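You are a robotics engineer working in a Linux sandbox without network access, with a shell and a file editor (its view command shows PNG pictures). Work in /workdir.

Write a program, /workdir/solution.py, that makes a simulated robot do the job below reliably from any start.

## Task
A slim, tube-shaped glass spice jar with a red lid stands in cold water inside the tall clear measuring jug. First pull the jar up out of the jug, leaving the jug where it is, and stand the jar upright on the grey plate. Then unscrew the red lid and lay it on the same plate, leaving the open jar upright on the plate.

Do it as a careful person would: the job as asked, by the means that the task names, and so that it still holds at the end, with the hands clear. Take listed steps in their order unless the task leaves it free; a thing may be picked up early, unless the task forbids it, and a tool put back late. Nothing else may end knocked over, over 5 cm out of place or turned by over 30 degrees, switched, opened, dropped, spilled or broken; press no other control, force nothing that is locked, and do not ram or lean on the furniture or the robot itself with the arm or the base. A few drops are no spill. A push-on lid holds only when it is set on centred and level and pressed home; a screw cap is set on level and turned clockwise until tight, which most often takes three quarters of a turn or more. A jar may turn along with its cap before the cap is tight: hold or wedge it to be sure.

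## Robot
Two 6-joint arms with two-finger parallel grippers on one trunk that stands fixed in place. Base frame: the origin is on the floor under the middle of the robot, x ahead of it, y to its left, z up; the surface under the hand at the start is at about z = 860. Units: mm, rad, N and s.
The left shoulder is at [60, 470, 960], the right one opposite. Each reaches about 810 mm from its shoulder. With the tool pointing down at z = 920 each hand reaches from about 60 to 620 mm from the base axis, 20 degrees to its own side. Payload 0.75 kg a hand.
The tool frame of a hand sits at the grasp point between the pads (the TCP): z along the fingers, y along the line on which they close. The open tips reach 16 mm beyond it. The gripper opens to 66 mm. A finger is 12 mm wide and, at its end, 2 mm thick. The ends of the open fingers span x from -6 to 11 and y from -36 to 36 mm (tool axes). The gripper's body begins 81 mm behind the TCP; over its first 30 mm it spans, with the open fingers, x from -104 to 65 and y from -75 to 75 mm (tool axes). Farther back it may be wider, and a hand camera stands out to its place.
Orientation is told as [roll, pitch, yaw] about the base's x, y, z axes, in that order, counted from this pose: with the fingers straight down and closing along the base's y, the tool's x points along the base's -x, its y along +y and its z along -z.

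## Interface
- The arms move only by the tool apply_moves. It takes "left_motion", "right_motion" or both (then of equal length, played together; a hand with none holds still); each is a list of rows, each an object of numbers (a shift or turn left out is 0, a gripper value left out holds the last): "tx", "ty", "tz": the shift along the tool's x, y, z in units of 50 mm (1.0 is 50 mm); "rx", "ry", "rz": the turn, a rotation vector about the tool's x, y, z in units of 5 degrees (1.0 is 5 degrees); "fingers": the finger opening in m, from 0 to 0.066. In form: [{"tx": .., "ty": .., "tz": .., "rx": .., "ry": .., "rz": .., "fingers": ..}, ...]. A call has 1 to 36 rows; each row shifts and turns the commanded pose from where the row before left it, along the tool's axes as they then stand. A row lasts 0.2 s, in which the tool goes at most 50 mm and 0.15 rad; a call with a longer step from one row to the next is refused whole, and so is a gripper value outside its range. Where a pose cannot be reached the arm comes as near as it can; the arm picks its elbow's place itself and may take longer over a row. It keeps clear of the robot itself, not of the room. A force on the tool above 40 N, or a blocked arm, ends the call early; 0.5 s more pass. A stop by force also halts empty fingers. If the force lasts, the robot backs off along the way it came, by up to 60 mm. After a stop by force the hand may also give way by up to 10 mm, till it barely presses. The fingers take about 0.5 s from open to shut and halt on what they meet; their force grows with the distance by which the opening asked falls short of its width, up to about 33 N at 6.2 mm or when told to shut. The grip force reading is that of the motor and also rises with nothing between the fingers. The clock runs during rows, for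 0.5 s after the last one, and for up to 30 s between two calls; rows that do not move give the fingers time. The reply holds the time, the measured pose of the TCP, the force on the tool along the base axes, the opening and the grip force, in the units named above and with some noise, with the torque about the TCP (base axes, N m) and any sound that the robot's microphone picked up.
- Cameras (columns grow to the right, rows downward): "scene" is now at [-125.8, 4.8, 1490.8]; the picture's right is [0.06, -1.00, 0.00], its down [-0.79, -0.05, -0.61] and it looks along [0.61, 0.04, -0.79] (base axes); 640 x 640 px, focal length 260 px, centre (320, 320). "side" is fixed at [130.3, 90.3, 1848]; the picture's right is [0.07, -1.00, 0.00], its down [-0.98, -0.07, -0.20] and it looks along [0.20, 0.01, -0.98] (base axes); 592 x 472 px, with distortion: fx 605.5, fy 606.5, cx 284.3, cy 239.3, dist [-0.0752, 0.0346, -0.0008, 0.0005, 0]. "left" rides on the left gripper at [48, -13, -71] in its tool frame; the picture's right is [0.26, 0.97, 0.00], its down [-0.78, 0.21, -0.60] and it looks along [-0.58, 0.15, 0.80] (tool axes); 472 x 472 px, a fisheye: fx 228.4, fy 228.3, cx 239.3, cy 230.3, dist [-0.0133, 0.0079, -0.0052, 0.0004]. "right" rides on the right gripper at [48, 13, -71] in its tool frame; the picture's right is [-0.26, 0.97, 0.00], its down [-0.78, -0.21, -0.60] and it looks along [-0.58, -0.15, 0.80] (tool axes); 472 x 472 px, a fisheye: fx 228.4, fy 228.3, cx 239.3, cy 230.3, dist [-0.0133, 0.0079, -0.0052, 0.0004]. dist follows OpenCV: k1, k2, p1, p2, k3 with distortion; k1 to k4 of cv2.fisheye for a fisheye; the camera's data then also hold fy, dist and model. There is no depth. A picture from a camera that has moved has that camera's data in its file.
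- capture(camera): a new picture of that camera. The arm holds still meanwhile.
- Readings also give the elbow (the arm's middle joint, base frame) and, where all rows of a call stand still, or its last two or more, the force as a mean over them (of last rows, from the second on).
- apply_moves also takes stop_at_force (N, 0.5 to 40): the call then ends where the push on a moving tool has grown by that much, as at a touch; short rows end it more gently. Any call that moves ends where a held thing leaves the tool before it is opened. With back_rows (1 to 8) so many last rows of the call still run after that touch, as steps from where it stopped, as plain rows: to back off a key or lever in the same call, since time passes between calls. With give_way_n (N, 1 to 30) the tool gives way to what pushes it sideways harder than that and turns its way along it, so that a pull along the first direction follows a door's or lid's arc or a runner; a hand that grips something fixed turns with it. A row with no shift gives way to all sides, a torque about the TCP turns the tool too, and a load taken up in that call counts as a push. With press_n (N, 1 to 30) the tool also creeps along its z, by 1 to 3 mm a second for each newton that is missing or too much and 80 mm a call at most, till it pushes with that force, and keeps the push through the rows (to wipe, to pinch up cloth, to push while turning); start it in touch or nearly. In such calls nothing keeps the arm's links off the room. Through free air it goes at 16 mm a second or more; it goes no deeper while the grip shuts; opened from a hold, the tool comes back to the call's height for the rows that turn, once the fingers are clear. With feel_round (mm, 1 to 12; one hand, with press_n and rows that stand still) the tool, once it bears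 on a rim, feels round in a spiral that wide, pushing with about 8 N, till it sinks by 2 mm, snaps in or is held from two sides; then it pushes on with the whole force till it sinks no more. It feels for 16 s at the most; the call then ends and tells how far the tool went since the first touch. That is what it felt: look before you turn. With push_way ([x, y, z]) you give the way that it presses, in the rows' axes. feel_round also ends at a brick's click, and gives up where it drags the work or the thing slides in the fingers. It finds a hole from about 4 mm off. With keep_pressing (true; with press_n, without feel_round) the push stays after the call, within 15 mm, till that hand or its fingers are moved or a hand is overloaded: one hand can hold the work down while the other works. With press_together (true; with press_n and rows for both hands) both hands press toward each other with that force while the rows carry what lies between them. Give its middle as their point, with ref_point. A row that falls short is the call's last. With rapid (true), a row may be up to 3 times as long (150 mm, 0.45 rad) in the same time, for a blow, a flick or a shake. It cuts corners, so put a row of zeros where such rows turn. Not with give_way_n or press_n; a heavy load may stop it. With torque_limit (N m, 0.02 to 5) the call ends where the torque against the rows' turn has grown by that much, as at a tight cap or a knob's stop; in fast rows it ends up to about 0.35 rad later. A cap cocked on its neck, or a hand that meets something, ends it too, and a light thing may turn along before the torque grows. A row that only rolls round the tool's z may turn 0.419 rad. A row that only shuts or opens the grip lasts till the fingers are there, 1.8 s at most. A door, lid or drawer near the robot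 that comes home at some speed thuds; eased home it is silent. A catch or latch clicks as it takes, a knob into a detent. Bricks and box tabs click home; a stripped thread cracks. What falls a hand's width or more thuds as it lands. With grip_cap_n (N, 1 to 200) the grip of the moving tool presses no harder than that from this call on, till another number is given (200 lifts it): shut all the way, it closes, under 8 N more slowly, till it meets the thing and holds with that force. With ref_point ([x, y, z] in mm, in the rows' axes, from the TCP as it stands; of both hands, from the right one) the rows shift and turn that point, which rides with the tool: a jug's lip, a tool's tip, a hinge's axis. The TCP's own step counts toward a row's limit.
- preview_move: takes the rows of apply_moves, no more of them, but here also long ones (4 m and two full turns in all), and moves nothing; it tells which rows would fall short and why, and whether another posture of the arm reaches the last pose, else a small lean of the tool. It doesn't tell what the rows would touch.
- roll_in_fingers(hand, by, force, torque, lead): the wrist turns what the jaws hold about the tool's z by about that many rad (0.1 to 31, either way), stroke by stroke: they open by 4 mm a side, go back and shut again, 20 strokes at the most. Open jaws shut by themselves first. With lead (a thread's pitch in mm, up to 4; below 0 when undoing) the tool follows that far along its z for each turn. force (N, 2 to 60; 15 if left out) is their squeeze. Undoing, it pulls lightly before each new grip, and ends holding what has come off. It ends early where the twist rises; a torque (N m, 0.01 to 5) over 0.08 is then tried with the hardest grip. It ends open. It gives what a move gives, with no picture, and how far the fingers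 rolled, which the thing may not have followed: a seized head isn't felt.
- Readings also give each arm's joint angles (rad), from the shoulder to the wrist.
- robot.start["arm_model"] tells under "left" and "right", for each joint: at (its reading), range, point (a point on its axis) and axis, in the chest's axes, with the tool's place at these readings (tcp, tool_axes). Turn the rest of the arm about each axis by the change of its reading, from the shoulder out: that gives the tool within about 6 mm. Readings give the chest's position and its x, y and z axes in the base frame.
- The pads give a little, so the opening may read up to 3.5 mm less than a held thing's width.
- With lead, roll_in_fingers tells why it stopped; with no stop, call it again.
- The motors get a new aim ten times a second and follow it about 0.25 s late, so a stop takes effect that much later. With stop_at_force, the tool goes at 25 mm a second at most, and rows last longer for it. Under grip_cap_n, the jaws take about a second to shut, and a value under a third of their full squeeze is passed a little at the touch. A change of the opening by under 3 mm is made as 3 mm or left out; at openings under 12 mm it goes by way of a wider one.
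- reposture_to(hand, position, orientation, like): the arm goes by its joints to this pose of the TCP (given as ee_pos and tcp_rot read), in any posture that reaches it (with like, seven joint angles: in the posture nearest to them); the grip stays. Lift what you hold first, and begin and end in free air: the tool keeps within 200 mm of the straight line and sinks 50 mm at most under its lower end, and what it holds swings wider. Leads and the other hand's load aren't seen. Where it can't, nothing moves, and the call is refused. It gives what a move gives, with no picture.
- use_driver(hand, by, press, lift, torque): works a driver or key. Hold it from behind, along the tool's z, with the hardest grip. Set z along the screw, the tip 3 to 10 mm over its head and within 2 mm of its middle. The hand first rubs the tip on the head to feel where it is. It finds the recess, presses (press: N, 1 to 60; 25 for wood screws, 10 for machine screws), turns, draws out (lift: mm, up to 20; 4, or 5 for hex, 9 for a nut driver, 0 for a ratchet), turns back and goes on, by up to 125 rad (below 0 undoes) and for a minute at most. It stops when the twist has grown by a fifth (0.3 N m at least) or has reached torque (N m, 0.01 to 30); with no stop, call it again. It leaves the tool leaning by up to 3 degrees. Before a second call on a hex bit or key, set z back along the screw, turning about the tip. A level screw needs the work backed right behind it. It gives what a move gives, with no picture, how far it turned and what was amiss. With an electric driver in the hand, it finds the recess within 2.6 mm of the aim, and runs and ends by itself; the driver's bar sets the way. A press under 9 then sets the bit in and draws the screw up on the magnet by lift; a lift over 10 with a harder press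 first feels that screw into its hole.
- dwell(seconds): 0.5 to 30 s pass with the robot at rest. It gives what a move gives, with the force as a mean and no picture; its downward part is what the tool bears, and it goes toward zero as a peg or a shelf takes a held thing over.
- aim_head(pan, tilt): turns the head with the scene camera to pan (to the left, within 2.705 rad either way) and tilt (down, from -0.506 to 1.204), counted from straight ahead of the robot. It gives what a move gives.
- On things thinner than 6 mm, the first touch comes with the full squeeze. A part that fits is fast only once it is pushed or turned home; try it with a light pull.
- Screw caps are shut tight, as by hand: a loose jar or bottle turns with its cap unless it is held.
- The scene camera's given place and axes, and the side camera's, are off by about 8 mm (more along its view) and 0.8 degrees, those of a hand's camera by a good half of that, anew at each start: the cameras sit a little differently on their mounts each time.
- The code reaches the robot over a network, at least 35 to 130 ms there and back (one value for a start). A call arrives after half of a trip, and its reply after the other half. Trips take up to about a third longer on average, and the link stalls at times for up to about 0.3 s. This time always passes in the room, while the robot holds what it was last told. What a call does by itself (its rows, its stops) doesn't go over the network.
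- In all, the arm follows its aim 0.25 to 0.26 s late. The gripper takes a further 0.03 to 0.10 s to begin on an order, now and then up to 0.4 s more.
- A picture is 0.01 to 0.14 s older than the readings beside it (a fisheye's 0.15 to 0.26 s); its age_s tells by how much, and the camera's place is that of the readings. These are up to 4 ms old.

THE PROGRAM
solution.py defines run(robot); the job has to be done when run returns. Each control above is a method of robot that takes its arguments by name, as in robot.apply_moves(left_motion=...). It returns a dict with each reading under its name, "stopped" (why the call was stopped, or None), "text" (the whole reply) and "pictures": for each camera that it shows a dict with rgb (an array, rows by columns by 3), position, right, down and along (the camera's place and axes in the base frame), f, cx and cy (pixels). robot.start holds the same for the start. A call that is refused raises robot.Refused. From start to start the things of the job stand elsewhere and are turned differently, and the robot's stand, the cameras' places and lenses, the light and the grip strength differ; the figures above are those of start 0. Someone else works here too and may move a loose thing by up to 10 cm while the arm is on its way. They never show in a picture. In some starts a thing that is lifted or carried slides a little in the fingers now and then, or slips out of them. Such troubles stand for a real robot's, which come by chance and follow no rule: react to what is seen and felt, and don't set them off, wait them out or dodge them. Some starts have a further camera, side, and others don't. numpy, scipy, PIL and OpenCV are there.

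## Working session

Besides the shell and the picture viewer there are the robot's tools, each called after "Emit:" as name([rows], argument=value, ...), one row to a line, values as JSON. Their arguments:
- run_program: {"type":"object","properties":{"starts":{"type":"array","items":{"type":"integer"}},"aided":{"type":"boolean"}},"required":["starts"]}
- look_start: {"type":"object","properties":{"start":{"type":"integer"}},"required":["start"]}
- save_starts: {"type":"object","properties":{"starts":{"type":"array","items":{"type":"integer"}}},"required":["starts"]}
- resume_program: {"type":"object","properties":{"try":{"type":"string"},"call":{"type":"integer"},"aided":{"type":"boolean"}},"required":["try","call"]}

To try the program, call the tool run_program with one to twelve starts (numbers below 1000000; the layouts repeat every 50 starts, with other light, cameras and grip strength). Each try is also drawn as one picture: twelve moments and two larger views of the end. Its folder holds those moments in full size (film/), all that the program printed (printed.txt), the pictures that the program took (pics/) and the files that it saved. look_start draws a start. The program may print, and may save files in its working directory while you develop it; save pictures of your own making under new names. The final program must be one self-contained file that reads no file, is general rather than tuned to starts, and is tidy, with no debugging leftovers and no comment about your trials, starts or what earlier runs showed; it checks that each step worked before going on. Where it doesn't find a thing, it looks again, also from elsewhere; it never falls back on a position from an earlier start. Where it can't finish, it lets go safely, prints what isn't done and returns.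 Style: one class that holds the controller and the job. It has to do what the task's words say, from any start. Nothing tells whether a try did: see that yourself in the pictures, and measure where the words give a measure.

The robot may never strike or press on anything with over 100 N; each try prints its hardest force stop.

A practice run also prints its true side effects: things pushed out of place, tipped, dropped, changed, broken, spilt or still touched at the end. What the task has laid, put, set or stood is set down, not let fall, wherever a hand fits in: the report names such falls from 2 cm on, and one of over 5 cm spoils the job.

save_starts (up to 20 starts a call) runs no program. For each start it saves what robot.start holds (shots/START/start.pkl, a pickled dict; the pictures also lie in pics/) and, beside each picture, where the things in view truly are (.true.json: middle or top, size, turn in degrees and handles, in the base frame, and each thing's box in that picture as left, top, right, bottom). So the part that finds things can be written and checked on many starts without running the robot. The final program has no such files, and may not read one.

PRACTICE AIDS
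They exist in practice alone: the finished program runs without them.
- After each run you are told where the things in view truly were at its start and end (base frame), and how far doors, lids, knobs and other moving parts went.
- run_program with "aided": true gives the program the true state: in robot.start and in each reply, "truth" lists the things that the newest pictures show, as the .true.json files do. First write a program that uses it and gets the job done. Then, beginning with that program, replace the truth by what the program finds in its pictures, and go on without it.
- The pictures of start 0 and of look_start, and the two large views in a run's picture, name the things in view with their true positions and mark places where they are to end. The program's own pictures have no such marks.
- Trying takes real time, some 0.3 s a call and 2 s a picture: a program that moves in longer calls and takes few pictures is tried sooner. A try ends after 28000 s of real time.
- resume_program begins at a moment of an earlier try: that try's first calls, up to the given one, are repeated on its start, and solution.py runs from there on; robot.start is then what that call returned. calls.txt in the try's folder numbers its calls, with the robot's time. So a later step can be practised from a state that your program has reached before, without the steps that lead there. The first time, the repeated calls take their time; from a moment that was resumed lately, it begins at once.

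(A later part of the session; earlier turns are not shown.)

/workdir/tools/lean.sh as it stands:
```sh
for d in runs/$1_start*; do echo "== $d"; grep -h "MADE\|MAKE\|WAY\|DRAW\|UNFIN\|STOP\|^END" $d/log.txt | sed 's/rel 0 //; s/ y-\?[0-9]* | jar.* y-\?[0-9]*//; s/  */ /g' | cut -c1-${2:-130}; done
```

```bash
cd /workdir && sh tools/lean.sh 082
```

```text
== runs/082_start5111
MAKE angle -81 23 0
MADE lid [459 86 958] t0 [460.0, 78.0, 932.0] -9.0
 WAY offset [13.5 4.5] tool x [-49.2 -28.7] z [ 9. -1.1]
END True lid [ 431 97 1115] t14 [460.0, 78.0, 932.0] -9.0
== runs/082_start5123
MAKE angle 79 23 0
MADE lid [407 49 959] t3 [434.0, 62.0, 932.0] 8.0
END True lid [ 386 70 1113] t13 [433.0, 59.0, 932.0] 7.0
== runs/082_start5127
MAKE angle -79 22 1
MADE lid [425 69 956] t26 [457.0, 93.0, 932.0] -5.0
 WAY offset [-18. -24.] tool x [33.9 43. ] z [-10.1 -13.7]
 DRAW [421.7 62.7 961.9] [-14.2 -18.2] lid [425 69 956] t26
 DRAWN lid [452 102 958] t0 [457.0, 93.0, 932.0] -5.0
 WAY offset [9. 9.] tool x [-38. -42.5] z [5.5 2.7]
END True lid [ 428 110 1118] t13 [457.0, 93.0, 932.0] -5.0
== runs/082_start5132
MAKE angle -23 22 1
MADE lid [450 92 952] t33 [455.0, 121.0, 932.0] -4.0
 WAY offset [ 4.5 -34.5] tool x [-6.1 55.2] z [ 1.9 -13.9]
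 DRAW [452.3 92.8 955. ] [ 14. -29.4] lid [450 92 952] t33
 DRAWN lid [427 130 942] t46 [434.0, 159.0, 932.0] -10.0
 WAY offset [ 0. -34.5] tool x [-1.9 55.5] z [ 0.6 -14. ]
 DRAW [430. 130.2 943. ] [ 14.2 -40. ] lid [427 130 942] t46
 DRAWN lid [406 180 942] t47 [416.0, 208.0, 932.0] -18.0
 WAY offset [ -7.5 -36. ] tool x [11.6 54.3] z [ -3.6 -13.7]
 DRAW [396.6 182.9 941.8] [-20.1 -37.9] lid [400 183 941] t47
 DRAWN lid [422 231 942] t47 [440.0, 253.0, 932.0] -37.0
 WAY offset [ -9. -42.] tool x [10.4 54.5] z [ -3.2 -13.7]
 DRAW [419.8 230.6 941.6] [ -7.9 -42.3] lid [422 231 942] t47
 DRAWN lid [427 285 941] t47 [445.0, 308.0, 932.0] -34.0
UNFINISHED fetch_jar RuntimeError("the jar keeps leaning on the jug's wall") upright_in_jug < pull_out < fetch_jar < f
 WAY offset [-18. -34.5] tool x [25.1 49.5] z [ -7.8 -12.2]
 DRAW [423.7 284.4 941.4] [ -6.6 -42.5] lid [427 285 941] t47
 DRAWN lid [431 336 942] t46 [456.0, 354.0, 932.0] -43.0
 WAY offset [-21. -36.] tool x [29.2 47.1] z [ -9. -11.4]
 DRAW [425.2 336. 942.8] [-16.4 -39. ] lid [431 336 942] t46
 DRAWN lid [444 385 943] t46 [473.0, 400.0, 932.0] -44.0
 WAY offset [-27. -30.] tool x [36.7 41.4] z [-11.4 -9.7]
 DRAW [437.3 383.7 944.4] [-19.1 -37.3] lid [444 385 943] t46
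 DRAWN lid [464 429 942] t46 [495.0, 442.0, 932.0] -46.0
 WAY offset [-27. -30.] tool x [36.2 41.9] z [-11.2 -9.8]
 DRAW [456.5 427.4 944.7] [-22.4 -35.9] lid [464 429 942] t46
 DRAWN lid [489 472 942] t46 [520.0, 486.0, 932.0] -43.0
UNFINISHED fetch_jar RuntimeError("the jar keeps leaning on the jug's wall") upright_in_jug < pull_out < fetch_jar < f
 WAY offset [-28.5 -27. ] tool x [39.8 38.4] z [-12.3 -8.7]
 DRAW [481.7 469.5 944.5] [-21.7 -35.7] lid [489 472 942] t46
 DRAWN lid [516 511 942] t46 [547.0, 523.0, 932.0] -48.0
 WAY offset [-28.5 -28.5] tool x [37.2 41. ] z [-11.5 -9.5]
 DRAW [503.9 502. 943.7] [-21.2 -35.7] lid [512 505 942] t46
 DRAWN lid [535 543 942] t46 [567.0, 556.0, 932.0] -45.0
UNFINISHED fetch_jar RuntimeError('the jar is not seen in the jug') look_into_jug < upright_in_jug < pull_out < fetch_jar < f
UNFINISHED fetch_jar RuntimeError('the jar is not found') find_jar < fetch_jar < f
UNFINISHED fetch_jar RuntimeError('the jar is not found') find_jar < fetch_jar < f
END False lid [534 540 942] t46 [565.0, 555.0, 932.0] -42.0
== runs/082_start5133
MAKE angle -14 16 1
MADE lid [455 129 954] t29 [454.0, 155.0, 932.0] -1.0
 WAY offset [ 16.5 -27. ] tool x [-28.5 45.8] z [ 8.8 -17.3]
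 DRAW [455.2 119.9 962.3] [ 15. -20.8] lid [455 129 954] t29
 DRAWN lid [426 165 942] t46 [425.0, 192.0, 932.0] 1.0
 WAY offset [ 9. -34.5] tool x [-14.2 51.9] z [ 4.4 -19.2]
 DRAW [426.7 152.4 948.2] [ 22.7 -32.7] lid [425 165 942] t46
 DRAWN lid [393 213 942] t46 [398.0, 241.0, 932.0] -9.0
 WAY offset [ 1.5 -34.5] tool x [-0. 53.8] z [ 0. -19.8]
 DRAW [382.4 211.9 948.1] [ -3.7 -40.1] lid [384 225 942] t46
 DRAWN lid [386 281 942] t46 [399.0, 306.0, 932.0] -26.0
 WAY offset [ 0. -31.5] tool x [-1.4 53.8] z [ 0.4 -19.8]
 DRAW [385.8 267.4 946.2] [ 0. -39.9] lid [386 280 942] t46
 DRAWN lid [382 334 941] t47 [396.0, 360.0, 932.0] -25.0
UNFINISHED fetch_jar RuntimeError("the jar keeps leaning on the jug's wall") upright_in_jug < pull_out < fetch_jar < f
 WAY offset [-10.5 -33. ] tool x [18.2 50.6] z [ -5.6 -18.8]
 DRAW [382.6 322.1 945.8] [ -0.7 -40. ] lid [382 334 941] t47
 DRAWN lid [381 389 942] t46 [406.0, 408.0, 932.0] -40.0
 WAY offset [-24. -33.] tool x [30.4 44.6] z [ -9.4 -16.9]
 DRAW [380. 377.4 945.8] [-15. -37.2] lid [381 389 942] t46
 DRAWN lid [401 436 942] t46 [428.0, 451.0, 932.0] -49.0
 WAY offset [-28.5 -31.5] tool x [36.9 39.5] z [-11.4 -15.4]
 DRAW [399.4 426.7 945.3] [-21.3 -35.1] lid [401 436 942] t46
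 DRAWN lid [430 482 942] t46 [460.0, 491.0, 932.0] -59.0
 WAY offset [-31.5 -27. ] tool x [43. 32.9] z [-13.3 -13.3]
 DRAW [427.7 473.8 944.3] [-26.8 -31.1] lid [430 482 942] t46
 DRAWN lid [469 525 942] t46 [500.0, 530.0, 932.0] -68.0
UNFINISHED fetch_jar RuntimeError("the jar keeps leaning on the jug's wall") upright_in_jug < pull_out < fetch_jar < f
UNFINISHED fetch_jar RuntimeError('the jar is not found') find_jar < fetch_jar < f
UNFINISHED fetch_jar RuntimeError('the jar is not found') find_jar < fetch_jar < f
UNFINISHED fetch_jar RuntimeError('the jar is not found') find_jar < fetch_jar < f
END False lid [469 525 942] t46 [500.0, 530.0, 932.0] -68.0
== runs/082_start5138
MAKE angle 92 16 1
MADE lid [459 139 955] t28 [453.0, 115.0, 932.0] 0.0
 WAY offset [21. 22.5] tool x [-37.1 -38.8] z [14.6 13.6]
 DRAW [463.3 134.8 962. ] [14. 20.2] lid [459 139 955] t28
 DRAWN lid [430 102 958] t0 [453.0, 115.0, 932.0] 0.0
 WAY offset [-12. -18.] tool x [32.9 46.1] z [-3.6 -7.8]
END True lid [ 429 122 1113] t5 [453.0, 115.0, 932.0] 0.0
== runs/082_start5140
MAKE angle 67 16 1
MADE lid [510 219 955] t27 [501.0, 199.0, 932.0] 0.0
 WAY offset [18. 21.] tool x [-34.8 -42.7] z [10.8 11.6]
 DRAW [515.6 216.1 961.6] [16.7 19.1] lid [510 219 955] t27
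 DRAWN lid [475 192 958] t0 [501.0, 199.0, 932.0] 0.0
 WAY offset [-10.5 -9. ] tool x [42.1 38.3] z [-4.2 -5.4]
END True lid [ 470 209 1119] t6 [501.0, 199.0, 932.0] 0.0
== runs/082_start5182
MAKE angle -105 16 1
MADE lid [416 101 954] t30 [456.0, 119.0, 932.0] 0.0
 WAY offset [-24. -16.5] tool x [43.6 34. ] z [-13.5 -7.4]
 DRAW [413.7 104.4 958. ] [-23.8 -17. ] lid [416 101 954] t30
 DRAWN lid [447 120 940] t48 [492.0, 129.0, 932.0] -3.0
 WAY offset [-39. -4.5] tool x [54.7 1.7] z [-11.5 -2.2]
 DRAW [441.2 124.7 941.4] [-39.9 -15.4] lid [447 120 940] t48
 DRAWN lid [491 140 940] t48 [538.0, 130.0, 932.0] -13.0
 WAY offset [-45. 9.] tool x [54.7 0.9] z [-4.8 -6.2]
 DRAW [484.4 145.9 941.2] [-41.6 0.4] lid [491 140 940] t48
 DRAWN lid [521 133 940] t48 [567.0, 142.0, 932.0] -2.0
 WAY offset [-37.5 -9. ] tool x [52. 18.] z [ -0.2 -13.8]
 DRAW [513. 135. 939.8] [-39.4 -15.4] lid [521 133 940] t48
 DRAWN lid [553 151 941] t48 [596.0, 168.0, 932.0] 8.0
UNFINISHED fetch_jar RuntimeError("the jar keeps leaning on the jug's wall") upright_in_jug < pull_out < fetch_jar < f
 WAY offset [-42. -13.5] tool x [48.7 25.9] z [ 4.2 -17.1]
 DRAW [545.6 149.9 939.4] [-35.6 -23.5] lid [553 151 941] t48
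 DRAWN lid [581 172 945] t42 [618.0, 196.0, 932.0] 9.0
 WAY offset [-37.5 -18. ] tool x [44.6 32.6] z [ 7.8 -19.3]
 DRAW [568.3 160.5 940.8] [-33.6 -23.6] lid [576 162 942] t46
 DRAWN lid [598 174 942] t46 [634.0, 198.0, 932.0] 5.0
 WAY offset [-36. -19.5] tool x [43.9 33.6] z [ 11.5 -20.9]
 DRAW [589.7 169.5 939.9] [-30.6 -28.2] lid [597 173 942] t46
 DRAWN lid [615 195 942] t46 [650.0, 220.0, 932.0] 7.0
 WAY offset [-34.5 -21. ] tool x [-54.1 -19. ] z [21.9 -7.9]
 DRAW [606.8 185.4 943.3] [-31.7 -25.3] lid [612 187 942] t46
 DRAWN lid [607 202 942] t46 [650.0, 210.0, 932.0] -18.0
UNFINISHED fetch_jar RuntimeError("the jar keeps leaning on the jug's wall") upright_in_jug < pull_out < fetch_jar < f
 WAY offset [-39. -10.5] tool x [-56.7 -8.5] z [19.2 -6.3]
 DRAW [600.9 202.4 943. ] [-40.4 -15.8] lid [607 202 942] t46
 DRAWN lid [665 227 958] t0 [656.0, 212.0, 932.0] -17.0
 WAY offset [ -4.5 -31.5] tool x [31.4 45.7] z [ 23.6 -24.3]
UNFINISHED fetch_jar RuntimeError('the left arm is held up') settle < settle < close_in < pull_out < fetch_jar < f
UNFINISHED fetch_jar RuntimeError('the left arm is held up') settle < settle < hover < find_jar < fetch_jar < f
 WAY offset [15. 22.5] tool x [-26. -47.2] z [13.1 16. ]
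END True lid [ 567 276 1117] t6 [589.0, 272.0, 932.0] 15.0
```

```bash
cd /workdir && cp src/core.py src/core_v14wip.py && cp src/job.py src/job_v14wip.py && cp out/solution_v13_passed.py solution.py && wc -l solution.py src/core.py src/job.py && cat mk.sh mkfinal.sh && diff src/core_v13.py src/core.py; diff src/job_v13.py src/job.py
```

```text
  1241 solution.py
   588 src/core.py
   683 src/job.py
  2512 total
cat src/core.py src/job.py > src/whole.py; cat src/whole.py src/devbase.py src/$1.py > solution.py; python3 -m py_compile solution.py
cat src/core.py src/job.py > src/whole.py; (cat src/whole.py; printf '\n\ndef run(robot):\n    JarJob(robot).run()\n') > solution.py; python3 -m py_compile solution.py
32c32
< LOOSENING, STROKE, STROKE_PUSH_N = 3.5, 1.4, 8
---
> LOOSENING, STROKE, STROKE_PUSH_N, TIPPING_PUSH_N = 3.5, 1.4, 8, 3
324c324
<         self.move(hand, path + [self.from_above(hand, places[-1])], 15.0)
---
>         self.move(hand, path + [self.from_above(hand, self.drawn_in(hand, places[-1], 600))], 15.0)
462c462
<     def see_lid(self, view, guesses):
---
>     def see_lid(self, view, guesses, sway=0.001):
464c464
<         fits = [self.fit_red(view, self.nudged_lid(view, top, axis), axis, LID, 8) for top, axis in guesses]
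---
>         fits = [self.fit_red(view, self.nudged_lid(view, top, axis), axis, LID, 8, sway) for top, axis in guesses]
479c479
<             if score > best_score and top[2] > place[2] - 32:
---
>             if score > best_score and top[2] > place[2] - 32 - 60 * (1 - axis[2]):
520c520
<         """The middle of the water's surface round the jar, by its dark edge, or None."""
---
>         """The middle of the water's surface round the jar, by the free part of its dark edge, or None."""
525,526c525,526
<         light = sample(np.log(view.grey + 30), uv)
<         rise = (light[:, 1] - light[:, 0]) * (sample(view.hidden, uv).max(1) == 0)
---
>         light, free = sample(np.log(view.grey + 30), uv), sample(view.hidden + (view.red > 0.2), uv).max(1) == 0
>         rise = (light[:, 1] - light[:, 0]) * free
528c528
<         return centres[best] if np.mean(rise[best] > 0.025) > 0.65 else None
---
>         return centres[best] if np.sum(rise[best] > 0.025) > 0.55 * max(free[best].sum(), 32) else None
589d588
< 
185c185
<         """A view into the jug, the lid's top, and how far that lies off the jug's middle."""
---
>         """The lid's top, and how far that lies off the jug's middle."""
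196c196
<         return view, top, at_height(top - water - self.plumb * WATER_DEPTH, 0)
---
>         return top, at_height(top - water - self.plumb * WATER_DEPTH, 0)
198c198
<     def way_into_jug(self, hand, top, axis, offset):
---
>     def way_into_jug(self, hand, top, offset):
203c203
<             backward, askew = axis @ axes[:, 0] + 0.06, abs(axis @ axes[:, 1]) - 0.1
---
>             backward, askew = self.plumb @ axes[:, 0] + 0.06, abs(self.plumb @ axes[:, 1]) - 0.1
210a211,251
>     def draw_upright(self, hand, top, axis, heading):
>         """Tip the jar that leans on the jug's wall back onto its foot, with the shut tips pressed on its lid."""
>         def pose_at(share, height=0):
>             point = pivot + turn(spin * share) @ (top - downhill * 7 - pivot) + self.plumb * height
>             return self.reaching(hand, point, leaning(heading, 0.25 * (1 - share), self.plumb), (7, 0, 16))
> 
>         spin = np.cross(axis, self.plumb)
>         downhill = unit(np.cross(axis, spin))
>         pivot = top - axis * JAR_HEIGHT + downhill * 19
>         self.fingers(hand, 0)
>         self.settle(hand, *pose_at(0, 18), step=10.0)
>         self.move(hand, [pose_at(0, 3)], 5.0)
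>         rows = self.rows(hand, [self.aim_for(hand, *pose_at(share, 3)) for share in np.linspace(0.1, 0.9, 9)], 3.5)
>         self.play(hand, [{}] * 5 + rows, press_n=TIPPING_PUSH_N, push_way=(-self.pose(hand)[1][2]).tolist())
>         self.forget_aim(hand)
>         self.rise(hand)
>         self.fingers(hand, 66)
> 
>     def upright_in_jug(self, hand, top):
>         """The lid's top once the jar stands upright, its offset from the jug's middle and the tool's axes to take it.
> 
>         The lid's outline tells its tilt only to a camera that the jar leans away from.
>         """
>         for _ in range(4):
>             top, offset = self.look_into_jug(hand, top)
>             if norm(offset) < 6:
>                 return top, offset, leaning(self.outward(hand, top), JUG_LEAN, self.plumb)
>             tool = self.way_into_jug(hand, top, offset)
>             high = at_height(top, JUG_RIM_Z + 60)
>             self.move(hand, [self.from_above(hand, high), self.reaching(hand, high, tool)])
>             self.settle(hand, *self.reaching(hand, high - UP * 30, tool), within=4)
>             guesses = [(top, unit(self.plumb + unit(offset) * slope)) for slope in (0, 0.45, 0.9)]
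>             seen = self.see_lid(self.look(hand), guesses, sway=0.2)
>             if seen is None:
>                 raise RuntimeError("the lid is not where it was")
>             if norm(offset) < 22 or (seen[1] - self.plumb) @ unit(offset) < 0.2:
>                 return seen[0], offset, tool
>             self.draw_upright(hand, *seen, np.cross(tool[:, 1], self.plumb))
>             top = self.jug + self.plumb * JAR_HEIGHT
>         raise RuntimeError("the jar keeps leaning on the jug's wall")
> 
216,225c257,259
<         view, top, offset = self.look_into_jug(hand, top)
<         if norm(offset) < 6:
<             axes, stages = [self.plumb], ((26, 3, 53), (20, 2, 48), (10, 2, 43))
<             tool = leaning(self.outward(hand, top), JUG_LEAN, self.plumb)
<         else:
<             axes = [unit(self.plumb + offset * tilt) for tilt in (0, 0.012, 0.018)]
<             stages = (100, 8, 46), (62, 3, 46), (32, 2, 46), (23, 1.5, 46)
<             tool = self.way_into_jug(hand, top, max(axes, key=lambda a: self.fit_red(view, top, a, LID, 8)[2]), offset)
<             self.move(hand, [self.from_above(hand, top + UP * 100)])
<         top, axis = self.close_in(hand, top, axes, pose_at, stages)
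---
>         top, offset, tool = self.upright_in_jug(hand, top)
>         centred, near_wall = ((26, 3, 53), (20, 2, 48), (10, 2, 43)), ((62, 3, 46), (32, 2, 46), (23, 1.5, 46))
>         top, axis = self.close_in(hand, top, [self.plumb], pose_at, centred if norm(offset) < 6 else near_wall)
```

```bash
cd /workdir && cat src/job.py
```

```text
    def survey(self):
        """Views of the counter: from the fixed cameras, then from the free hands at several places."""
        for camera in self.fixed_cameras:
            yield self.look(camera)
        for x, y in ((340, 220), (340, 40), (430, 130)):
            for hand in HANDS:
                point = np.array([x, y * self.arm[hand].side, 1150.0])
                if not self.arm[hand].load and norm((point - self.pose(self.arm[hand].other)[0])[:2]) > 220:
                    self.withdraw(hand)
                    self.settle(hand, *self.from_above(hand, point), within=10, step=35.0)
                    view = self.look(hand)
                    self.withdraw(hand)
                    yield view

    def find_plate(self):
        for view in self.survey():
            plate = self.see_plate(view, WORK_AREA, WORK_RADIUS, least_share=0.45)
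            if plate is not None:
                self.plate, self.plate_lost = plate, False
                return
        raise RuntimeError("the plate is not found")

    def hover(self, hand, point):
        """A view of a point from above, with the hand clear of the jug and the jar."""
        above = at_height(point, JUG_RIM_Z + 72 + 15 * self.failures) - self.outward(hand, point) * 25
        self.settle(hand, *self.from_above(hand, self.drawn_in(hand, above, 470)), within=8, step=35.0)
        return self.look(hand)

    def find_jar(self):
        """Bring the nearest hand over the jar. Gives that hand, the jar's top and its axis."""
        z = JUG_FLOOR_Z + JAR_HEIGHT
        for view in self.survey():
            guess = self.spot_jar(view, at_height(WORK_AREA, z), WORK_RADIUS)
            if guess:
                hand = self.nearest_hand(guess[0])
                seen = self.spot_jar(self.hover(hand, guess[0]), at_height(guess[0], z), 150)
                if seen:
                    return hand, *seen
                self.withdraw(hand)
        raise RuntimeError("the jar is not found")

    def way_to_lid(self, top):
        """The tool's axes for taking the lying lid: leaning away from the jar or the jug, if one of them is near."""
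        hand, obstacle = self.worker, min(self.jar_foot() - top, self.jug - top, key=norm)
        if norm(obstacle) > 170:
            return leaning(self.outward(hand, top), 0)
        axes = leaning(self.heading_along(hand, top, obstacle), LID_LEAN)
        if self.reaching(hand, top, axes)[1][:2, 2] @ obstacle[:2] < 0:
            raise RuntimeError("there is no room for the hand over the lid")
        return axes

    def find_lid(self):
        """Bring the worker over the lying lid. Gives the lid's top and the tool's axes for taking it."""
        hand = self.worker
        self.withdraw(hand)
        for view in self.survey():
            guess = self.spot_lid(view, at_height(WORK_AREA, PLATE_FLOOR_Z + LID_HEIGHT), WORK_RADIUS)
            if guess:
                axes = self.way_to_lid(guess[0])
                self.settle(hand, *self.reaching(hand, at_height(guess[0], JUG_RIM_Z + 45), axes), within=8)
                seen = self.spot_lid(self.look(hand), guess[0], 100)
                if seen:
                    return seen[0], axes
                self.withdraw(hand)
        raise RuntimeError("the lid is not found")

    # ---- Holding

    def gripping(self, hand):
        return 28 < self.opening(hand) < 46

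    def grip(self, hand, top, axis, height=JAR_HEIGHT, widest=46.0):
        self.fingers(hand, 0)
        if not self.gripping(hand) or self.opening(hand) > widest:
            raise RuntimeError(f"the {hand} hand has no clean grip")
        self.arm[hand].load_height = height
        self.note_load(hand, top, axis)

    def note_load(self, hand, top, axis):
        position, axes = self.pose(hand)
        self.arm[hand].load = axes.T @ (top - position), axes.T @ axis

    def held(self, hand):
        position, axes = self.pose(hand)
        top, axis = self.arm[hand].load
        return position + axes @ top, axes @ axis

    def let_go(self, hand, width=66):
        self.arm[hand].load = None
        self.fingers(hand, width)

    def check_lid(self, hand):
        """Make sure that the lid is in the hand, and note where it has slid to."""
        if not self.gripping(hand):
            raise RuntimeError(f"the {hand} hand has lost its load")
        top, axis = self.held(hand)
        seen = self.see_lid(self.look(hand), [(top - axis * slide, axis) for slide in (0, 12, 24)])
        if seen:
            self.note_load(hand, *seen)

    def check_jar(self, hand):
        """Note how the jar has slid and swivelled between the pads of a hand that holds it from the side."""
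        view, (position, axes), (top, axis) = self.look(hand), self.pose(hand), self.arm[hand].load
        length = (top[0] - PAD_X) / axis[0]
        grips = [position + axes @ [PAD_X, 0, top[2] - axis[2] * length + depth] for depth in (-4, 0, 4)]
        ways = [axes @ turn([0, -pitch, 0]) @ unit(axis * [1, skew, 1])
                for pitch in np.arange(-0.2, 0.5, 0.05) for skew in (0, 0.5, 1)]
        jars = [(grip + way * (length - slide), way) for grip in grips for way in ways for slide in range(-8, 30, 2)]
        scores = red_edge(view, np.array([outline(view, *jar, LID + SPICE) for jar in jars]), 4 * COMPASS)
        if scores.max() > 0.08:
            self.note_load(hand, *jars[scores.argmax()])

    def way_in(self, hand, point):
        """The heading in which a hand comes at a point. One that points sideways swerves until it clears the jug."""
        for swerve in np.arange(0, 0.7, 0.05) * self.arm[hand].side:
            heading = turn(UP * swerve) @ self.outward(hand, point)
            if not self.sideways(hand) or norm((point - 140 * heading - self.jug)[:2]) > 170:
                break
        return heading

    def carrying(self, hand, foot, heading=None):
        """The pose with the load's foot at a place, as upright as the arm's reach and the camera's housing allow."""
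        top, axis = self.arm[hand].load
        heading = self.way_in(hand, foot) if heading is None else heading
        upright = leaning(heading, 0) @ leaning(np.cross([0, 1, 0], axis), 0, axis).T
        tool_point = top - axis * self.arm[hand].load_height
        clearance = (upright @ (CAMERA_CORNER - tool_point))[2]
        if clearance < 16:
            upright = turn(np.cross(UP, heading) * min((16 - clearance) / 100, 0.25)) @ upright
        return self.reaching(hand, foot, upright, tool_point)

    def foot(self, hand):
        top, axis = self.held(hand)
        return top - axis * self.arm[hand].load_height

    def carry(self, hand, foot, within=8.0):
        """Carry the load to a place, staying at its height for as long as the arm is not stretched."""
        near = self.drawn_in(hand, at_height(foot, max(self.foot(hand)[2], foot[2])), 470)
        self.settle(hand, *self.carrying(hand, foot), within, via=[self.carrying(hand, near)])

    def lift(self, hand, way=UP):
        """Raise the load straight up until its foot is above the jug's rim."""
        foot, axes = self.foot(hand), self.pose(hand)[1]
        tool_point = axes.T @ (foot - self.pose(hand)[0])
        places = foot + np.outer((0.15, 0.45, 0.75, 1), way * (CARRY_Z - foot[2]))
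        path = [self.reaching(hand, place, axes, tool_point) for place in places]
        self.settle(hand, *path[-1], within=10, step=15.0, via=path[:-1])

    def close_in(self, hand, top, axes, pose_at, stages):
        """Lower the open fingers round the lid, aiming anew from a picture at each stage. Gives its top and axis.

        A stage is (height over the lid, tolerance, opening). The axes are guesses at the lid's axis.
        """
        across = pose_at(top)[1][:, 1]
        way = unit(axes[0] - across * (axes[0] @ across))
        for height, within, width in stages:
            for _ in range(3):
                self.settle(hand, *pose_at(top + way * height), within, 20.0 if height > 60 else 10.0)
                if abs(self.opening(hand) - width) > 3:
                    self.fingers(hand, width)
                expected, seen = top, self.see_lid(self.look(hand), [(top, axis) for axis in axes])
                if seen is None:
                    raise RuntimeError("the lid is not where it was")
                top = seen[0]
                if norm(top - expected) < max(7, height / 5):
                    break
        return seen

    def pick_up(self, hand, top, depth, height, pose_at):
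        """Take the jar, or the loose lid, from above with the pads at a depth under its top, and lift it."""
        top, _ = self.close_in(hand, top, [UP], pose_at, ((68, 5, 60), (22, 2, 60)))
        self.ease_to(hand, *pose_at(top - UP * depth))
        self.grip(hand, top, UP, height)
        self.lift(hand)
        self.check_lid(hand)

    def pick_up_jar(self, hand, top, depth=BODY_DEPTH):
        """Take the standing jar, with the hand leaning as it has to when it sets the jar down on the plate."""
        farthest = self.plate + self.outward(hand, self.plate) * 35 + UP * 75
        lean = np.arccos(min(-self.from_above(hand, farthest)[1][2, 2], 1.0))
        self.pick_up(hand, top, depth, JAR_HEIGHT, lambda point: self.from_above(hand, point, lean))

    def look_into_jug(self, hand, top):
        """The lid's top, and how far that lies off the jug's middle."""
        self.settle(hand, *self.from_above(hand, top + UP * 68, JUG_LEAN), within=5)
        view = self.look(hand)
        seen = self.spot_lid(view, top, 150)
        water = seen and self.see_water(view, seen[0])
        if water is None:
            raise RuntimeError("the jar is not seen in the jug")
        top = seen[0]
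        if self.plumb is None:
            self.plumb = unit(top - water) if norm((top - water)[:2]) < 10 else UP
        self.jug = water + self.plumb * (WATER_DEPTH - JAR_HEIGHT)
        return top, at_height(top - water - self.plumb * WATER_DEPTH, 0)

    def way_into_jug(self, hand, top, offset):
        """The tool's axes with which the fingers keep as far as may be from the jug's wall, and square to the lid."""
        def cost(tool):
            position, axes = self.reaching(hand, top, tool)
            spokes = position + corners @ axes.T - (top - offset)
            backward, askew = self.plumb @ axes[:, 0] + 0.06, abs(self.plumb @ axes[:, 1]) - 0.1
            return norm(np.cross(spokes, self.plumb)).max() + 400 * max(backward, 0) + 25 * max(askew, 0)

        corners = np.vstack([(FINGER_CORNERS + [0, 23, 0]) * [1, side, 1] for side in (-1, 1)])
        headings = [turn(UP * roll) @ self.outward(hand, top) for roll in np.linspace(-2.7, 2.7, 55)]
        tools = [leaning(heading, lean, self.plumb) for heading in headings for lean in (0, 0.1, 0.2, 0.3)]
        return min(tools, key=cost)

    def draw_upright(self, hand, top, axis, heading):
        """Tip the jar that leans on the jug's wall back onto its foot, with the shut tips pressed on its lid."""
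        def pose_at(share, height=0):
            point = pivot + turn(spin * share) @ (top - downhill * 7 - pivot) + self.plumb * height
            return self.reaching(hand, point, leaning(heading, 0.25 * (1 - share), self.plumb), (7, 0, 16))

        spin = np.cross(axis, self.plumb)
        downhill = unit(np.cross(axis, spin))
        pivot = top - axis * JAR_HEIGHT + downhill * 19
        self.fingers(hand, 0)
        self.settle(hand, *pose_at(0, 18), step=10.0)
        self.move(hand, [pose_at(0, 3)], 5.0)
        rows = self.rows(hand, [self.aim_for(hand, *pose_at(share, 3)) for share in np.linspace(0.1, 0.9, 9)], 3.5)
        self.play(hand, [{}] * 5 + rows, press_n=TIPPING_PUSH_N, push_way=(-self.pose(hand)[1][2]).tolist())
        self.forget_aim(hand)
        self.rise(hand)
        self.fingers(hand, 66)

    def upright_in_jug(self, hand, top):
        """The lid's top once the jar stands upright, its offset from the jug's middle and the tool's axes to take it.

        The lid's outline tells its tilt only to a camera that the jar leans away from.
        """
        for _ in range(4):
            top, offset = self.look_into_jug(hand, top)
            if norm(offset) < 6:
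                return top, offset, leaning(self.outward(hand, top), JUG_LEAN, self.plumb)
            tool = self.way_into_jug(hand, top, offset)
            high = at_height(top, JUG_RIM_Z + 60)
            self.move(hand, [self.from_above(hand, high), self.reaching(hand, high, tool)])
            self.settle(hand, *self.reaching(hand, high - UP * 30, tool), within=4)
            guesses = [(top, unit(self.plumb + unit(offset) * slope)) for slope in (0, 0.45, 0.9)]
            seen = self.see_lid(self.look(hand), guesses, sway=0.2)
            if seen is None:
                raise RuntimeError("the lid is not where it was")
            if norm(offset) < 22 or (seen[1] - self.plumb) @ unit(offset) < 0.2:
                return seen[0], offset, tool
            self.draw_upright(hand, *seen, np.cross(tool[:, 1], self.plumb))
            top = self.jug + self.plumb * JAR_HEIGHT
        raise RuntimeError("the jar keeps leaning on the jug's wall")

    def pull_out(self, hand, top):
        """Take the jar by its lid, with the fingers narrow and clear of the jug's wall, and lift it out."""
        def pose_at(point):
            return self.reaching(hand, point - tool[:, 0] * (tool[:, 0] @ offset) / 7, tool)

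        top, offset, tool = self.upright_in_jug(hand, top)
        centred, near_wall = ((26, 3, 53), (20, 2, 48), (10, 2, 43)), ((62, 3, 46), (32, 2, 46), (23, 1.5, 46))
        top, axis = self.close_in(hand, top, [self.plumb], pose_at, centred if norm(offset) < 6 else near_wall)
        self.ease_to(hand, *pose_at(top + self.plumb * (2.5 + 5 * abs(tool[:, 0] @ self.plumb))))
        self.grip(hand, top, axis, widest=40.5)
        self.check_lid(hand)
        if self.arm[hand].load[0][2] > 7.5:
            self.arm[hand].load = None
            raise RuntimeError("the fingers have too little of the lid")
        self.lift(hand, unit(self.plumb - offset / 200))
        self.move(hand, [self.carrying(hand, self.foot(hand))])
        self.check_lid(hand)

    def grip_body(self, hand, top, axis, pose_at):
        """Come at the jar across its axis, aiming anew from a picture at two distances, and grip it."""
        for back, within, spread in ((85, 5, 50.0), (45, 2, 10.0)):
            self.settle(hand, *pose_at(top, axis, back), within, 15.0)
            seen = self.see_jar(self.look(hand), top, axis, spread)
            if seen is None:
                raise RuntimeError(f"the {hand} hand does not see the jar")
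            top, axis = seen
        self.ease_to(hand, *pose_at(top, axis, 0))
        self.grip(hand, top, axis)

    def pick_up_fallen(self, hand, top, axis):
        """Lift the lying jar by its middle, with the tips toward its foot and the hand away from the jug."""
        def pose_at(top, axis, back):
            point = top - axis * 48
< truncated lines 285-370 >
...     self.settle(hand, *self.carrying(hand, self.plate + sight / sight[2] * height - UP * JAR_HEIGHT), within=8)
        self.check_jar(hand)
        view, top = self.look("scene"), self.held(hand)[0]
        lids, plate = self.red_blobs(view, top, 75), self.see_plate(view, self.plate, least_share=0.45)
        if not lids:
            raise RuntimeError("the head's camera does not see the jar")
        for _ in range(3):
            self.plate = self.plate if plate is None else plate
            spot = self.plate + top - lids[0]
            self.settle(hand, *self.carrying(hand, spot + UP * 38), within=3, step=15.0)
            plate = self.see_plate(self.look("scene"), self.plate, least_share=0.4)
            if plate is None or norm(plate - self.plate) < 30:
                return self.set_down(hand, spot)
        raise RuntimeError("the plate does not keep still")

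    def view_plate(self):
        """A view of the plate from the worker's hand above it."""
        if self.plate_lost:
            self.find_plate()
        view = self.hover(self.worker, self.plate)
        self.follow_plate(view)
        return view

    def lid_over_plate(self, height, within):
        """The top of the lid that is expected at a height over the plate's floor, within a distance of its middle."""
        view = self.view_plate()
        seen = self.spot_lid(view, self.plate + UP * height, within)
        if seen is None:
            raise RuntimeError("the lid is not seen over the plate's floor")
        return seen[0]

    # ---- The job

    def reaches_plate_upright(self, hand):
        if self.sideways(hand) or self.distance(hand, self.plate) > 680:
            return False
        return (self.carrying(hand, self.plate)[1] @ self.arm[hand].load[1])[2] > np.cos(0.06)

    def fetch_jar(self):
        """Take the jar out of the jug, or from wherever it has slipped to. Gives the hand that has it."""
        self.find_plate()
        hand, top, axis = self.find_jar()
        if axis[2] < 0.5:
            self.pick_up_fallen(hand, top, axis)
        elif self.jug is not None and norm((top - self.jug)[:2]) > 110:
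            self.pick_up_jar(hand, top, depth=-3)
        else:
            self.pull_out(hand, top)
        return hand

    def stand_jar(self):
        """Pull the jar out of the jug and stand it on the plate, by way of the other hand if the plate is too far."""
        hand = next((hand for hand in HANDS if self.arm[hand].load), None) or self.fetch_jar()
        if self.held(hand)[1][2] < 0.5:
            self.turn_upright(hand)
        self.find_plate_anew(hand)
        if self.reaches_plate_upright(hand):
            self.place_from_above(hand, lambda: self.plate - self.outward(hand, self.plate) * 10)
        else:
            if not self.sideways(hand):
                self.share(hand, height=53, pitch=0.27)
                self.let_go(hand)
                self.withdraw(hand)
                hand = self.arm[hand].other
            self.place_from_side(hand)
        self.withdraw(hand)
        self.worker = self.nearest_hand(self.plate)
        self.holder = self.arm[self.worker].other
        self.jar_on_plate()

    def jar_on_plate(self):
        """The top of the jar that stands on the plate. Where it is not seen so, it has to be stood there again."""
        self.stood = False
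        top = self.lid_over_plate(JAR_HEIGHT, 48)
        self.stood = True
        return top

    def seated_top(self):
        """Where the worker finds the lid's top on the jar in the holder's hand."""
        return self.held(self.holder)[0] + self.seat.offset

    def hold_jar(self):
        """Get the jar into the holder's hand, and note the pose in which the worker can take it back."""
        worker, holder = self.worker, self.holder
        if not self.arm[worker].load:
            self.pick_up_jar(worker, self.jar_on_plate())
        self.share(worker, height=30, pitch=0.03)
        (top, axis), axes = self.held(worker), self.pose(worker)[1]
        self.seat = SimpleNamespace(offset=top - self.held(holder)[0], axis=axis, axes=axes)
        self.let_go(worker, 60)
        top, _ = self.close_in(worker, top, [axis], lambda point: pads_at(point, axes), [(10, 2, 56)])
        self.seat.offset = top - self.held(holder)[0]

    def loosen_lid(self):
        """Turn the lid loose, but not off, while the other hand holds the jar."""
        if not self.stood:
            self.stand_jar()
        hand = self.worker
        if not self.arm[self.holder].load:
            self.hold_jar()
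        self.let_go(hand, 56)
        top, axis = self.seated_top(), self.seat.axis
        square = leaning(self.outward(hand, top), 0, axis)
        wound = square @ turn([0, 0, LOOSENING / 2])
        self.move(hand, [(top + axis * 35, axes) for axes in (self.pose(hand)[1], square, wound)])
        top, _ = self.close_in(hand, top, [axis], lambda point: (point, wound), [(20, 2, 56), (3, 2, 56)])
        self.grip(hand, top, axis)
        position, axes = self.pose(hand)
        path = [(position + axis * THREAD_PITCH * angle / (2 * np.pi), axes @ turn([0, 0, -angle]))
                for angle in np.linspace(0, LOOSENING, 4)]
        self.move(hand, path)
        self.let_go(hand)
        self.loosened = True
        self.move(hand, [(top + axis * 45, axes) for _, axes in path[:1:-1]], 10.0)

    def take_back(self):
        """The worker takes the jar out of the holder's hand, gripping it below its shoulder."""
        worker, holder, axis, axes = self.worker, self.holder, self.seat.axis, self.seat.axes
        if not self.arm[worker].load:
            top = self.seated_top()
            self.fingers(worker, 66)
            self.move(worker, [pads_at(top + axis * 60, axes)])
            top, _ = self.close_in(worker, top, [axis], lambda point: pads_at(point, axes), [(20, 2, 66)])
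            self.settle(worker, *pads_at(top - axis * BODY_DEPTH, axes), step=10.0)
            self.grip(worker, top, axis)
        self.let_go(holder)
        self.back_off(holder)
        self.lift(worker)
        self.withdraw(holder)
        self.check_lid(worker)

    def jar_spot(self):
        """The jar's last place lies beyond the plate's middle, which leaves the near side to the lid."""
        return self.plate + self.outward(self.worker, self.plate) * JAR_OFF_CENTRE

    def return_jar(self):
        """Get the jar to its last place on the plate. Gives its top."""
        hand = self.worker
        if self.arm[self.holder].load:
            self.take_back()
        for _ in range(3):
            if self.arm[hand].load:
                self.find_plate_anew(hand)
                self.place_from_above(hand, self.jar_spot)
                self.rise(hand)
            top = self.jar_on_plate()
            if norm((top - self.jar_spot())[:2]) < 16:
                return top
            self.pick_up_jar(hand, top)
        raise RuntimeError("the jar does not stay where it is set down")

    def grip_lid(self, top, axes, turn_to_come):
        """Grip the lid of the standing jar, rolled back by half of the turn to come. Gives the lid's top."""
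        def pose_at(top):
            heading = turn(UP * -turn_to_come / 2) @ self.outward(hand, top)
            return self.reaching(hand, top - UP * 7, leaning(heading, lean), (PAD_X, 0, 9))

        hand = self.worker
        for lean in np.arange(LID_LEAN, 0.8, 0.02):
            if pose_at(top + UP * 10)[1][2, 2] < 0.001 - np.cos(lean):
                break
        stages = [(65, 5, 56), (20, 2, 56)] if self.pose(hand)[0][2] > top[2] + 40 else [(20, 2, 56)]
        top, _ = self.close_in(hand, top, axes, pose_at, stages)
        self.ease_to(hand, *pose_at(top))
        self.grip(hand, top, UP, LID_HEIGHT)
        self.jar_offset = at_height(top - self.plate, 0)
        return top

    def turn_lid(self, top, strokes):
        """Turn the loose lid round its axis, stroke by stroke. A light push keeps the jar from turning along."""
        hand = self.worker
        for stroke in strokes:
            if self.arm[hand].load:
                self.let_go(hand, 56)
            top = self.grip_lid(top, [UP], stroke)
            (position, axes), spoke = self.arm[hand].aim, self.pose(hand)[0] - top
            spins = [turn(UP * angle) for angle in np.linspace(0, stroke, 15)]
            rows = self.rows(hand, [(position - spoke + spin @ spoke, spin @ axes) for spin in spins], 10.0)
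            self.play(hand, rows, press_n=STROKE_PUSH_N, push_way=(-axes[2]).tolist())
            self.forget_aim(hand)

    def under_lid(self, hand, spread=0):
        """The detail in the pixels that show the jar's wall while it is on the held lid, at shifts within a spread."""
        view, (top, axis) = self.look(hand), self.held(hand)
        facing = np.argsort(norm(ring(top, 20, axis) - view.position))[:24]
        uv = project(view, np.vstack([ring(top - axis * depth, 20, axis)[facing] for depth in range(30, 96, 2)]))
        span, light = np.arange(-spread, spread + 1), np.log(view.grey + 30)
        shifts = np.stack(np.meshgrid(span, span), -1).reshape(-1, 1, 2)
        return sample(light - cv2.GaussianBlur(light, (0, 0), 4), uv + shifts)

    def lift_lid(self):
        """Lift the lid straight off the neck and draw it aside. Gives whether the jar has stayed behind."""
        hand = self.worker
        before, (position, axes) = self.under_lid(hand), self.pose(hand)
        for height in range(25, 86, 10):
            self.move(hand, [self.reaching(hand, position + UP * height, axes, np.zeros(3))], 4.0)
            if self.pose(hand)[0][2] > position[2] + 28:
                break
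        else:
            raise RuntimeError("the hand does not rise")
        self.move(hand, [(position + UP * (height + 10) - self.outward(hand, position) * 65, axes)], 8.0)
        return np.corrcoef(before, self.under_lid(hand, 6))[0, 1:].max() < 0.5

    def unscrew(self):
        """Turn the loosened lid off the standing jar. A lid that has caught on the thread is first eased back."""
        if not self.lid_off:
            if not self.stood:
                self.stand_jar()
            if not self.loosened:
                self.loosen_lid()
            self.turn_lid(self.return_jar(), [-STROKE / 2] * bool(self.catches) + [STROKE] * 3)
            self.lid_off = True
        if self.arm[self.worker].load and not self.lift_lid():
            neck = self.jar_foot() + UP * (JAR_HEIGHT - LID_HEIGHT)
            self.carry(self.worker, neck + UP * 38, within=3)
            self.set_down(self.worker, neck)
            self.catches += 1
            self.lid_off, self.loosened = False, self.catches % 2 == 1
            raise RuntimeError("the jar comes along with its lid")

    def jar_foot(self):
        return self.plate + self.jar_offset

    def lid_spot(self):
        return self.jar_foot() - self.outward(self.worker, self.plate) * LID_FROM_JAR

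    def fetch_lid(self):
        """Take up the lid that has slipped: off the jar's neck, where it may sit askew, or from where it lies."""
        hand, view = self.worker, self.view_plate()
        seen = self.spot_lid(view, self.jar_foot() + UP * JAR_HEIGHT, 25)
        if seen:
            top, axis, _ = self.fit_red(view, *seen, LID, 4, sway=0.4)
            self.grip_lid(top, [UP, axis], 0)
            self.unscrew()
        else:
            top, axes = self.find_lid()
            self.pick_up(hand, top, -3, LID_HEIGHT, lambda point: self.reaching(hand, point, axes))

    def lay_lid(self):
        """Lay the lid on the plate, between the jar and the worker's shoulder."""
        if not self.lid_off:
            self.unscrew()
        if not self.arm[self.worker].load:
            self.fetch_lid()
        hand = self.worker
        self.check_lid(hand)
        self.find_plate_anew(hand)
        self.place_from_above(hand, self.lid_spot, 50)
        self.rise(hand)
        self.lid_over_plate(LID_HEIGHT, 70)

    def leave_open_jar(self):
        if not self.sees_mouth(self.view_plate(), self.jar_foot() + UP * JAR_HEIGHT):
            raise RuntimeError("the open jar is not seen standing on the plate")
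        self.withdraw(self.worker)

    def clear_hands(self):
        """Find out what each hand still holds, let go of a lid that is on its jar, and withdraw the empty hands."""
        self.call("dwell", seconds=1.0)
        for hand in sorted(HANDS, key=self.sideways):
            arm = self.arm[hand]
            if not self.gripping(hand) or arm.load_height == LID_HEIGHT and not self.lid_off:
                arm.load = None
            if not arm.load:
                if self.state[hand + "_gripper_force"] > 2:
                    self.fingers(hand, np.clip(self.opening(hand) + 8, 46, 66))
                self.withdraw(hand)
                self.fingers(hand, 66)

    def put_down(self):
        """Set down whatever is still held: on the plate, or back into the jug if the plate was never reached."""
        if self.seat and self.arm[self.holder].load:
            self.let_go(self.worker)
            self.take_back()
        for hand in HANDS:
            if self.arm[hand].load:
                spot = self.lid_spot() if self.lid_off else self.plate
                if not self.sideways(hand):
                    spot = spot if self.worker else self.jug
                    self.lift(hand)
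                    self.carry(hand, at_height(spot, CARRY_Z))
                self.carry(hand, spot + UP * 38, within=3)
                self.set_down(hand, spot, 53)
                self.withdraw(hand)

    def attempt(self, step, tries):
        """Try a step until it works, clearing the hands after each failure. Gives whether it has worked."""
        for failures in range(tries):
            self.failures = failures
            try:
                step()
                return True
            except (RuntimeError, ValueError, self.robot.Refused) as trouble:
                print(f"Trouble in {step.__name__}: {trouble}")
                if step != self.clear_hands:
                    self.attempt(self.clear_hands, 2)
        return False

    def run(self):
        steps = {"pull the jar out and stand it on the plate": self.stand_jar,
                 "loosen the lid": self.loosen_lid,
                 "unscrew the lid": self.unscrew,
                 "lay the lid on the plate": self.lay_lid,
                 "leave the open jar upright on the plate": self.leave_open_jar}
        for hand in HANDS:
            self.make_view(hand, self.robot.start["pictures"][hand])
        self.attempt(self.clear_hands, 2)
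        for done, step in enumerate(steps.values()):
            if not self.attempt(step, 6):
                print("Not done: " + "; ".join(list(steps)[done:]) + ".")
                if not self.attempt(self.put_down, 2):
                    print("A hand may still hold something: it found no safe place to let go.")
                return
        print("Done: the open jar and its lid are on the plate.")
```

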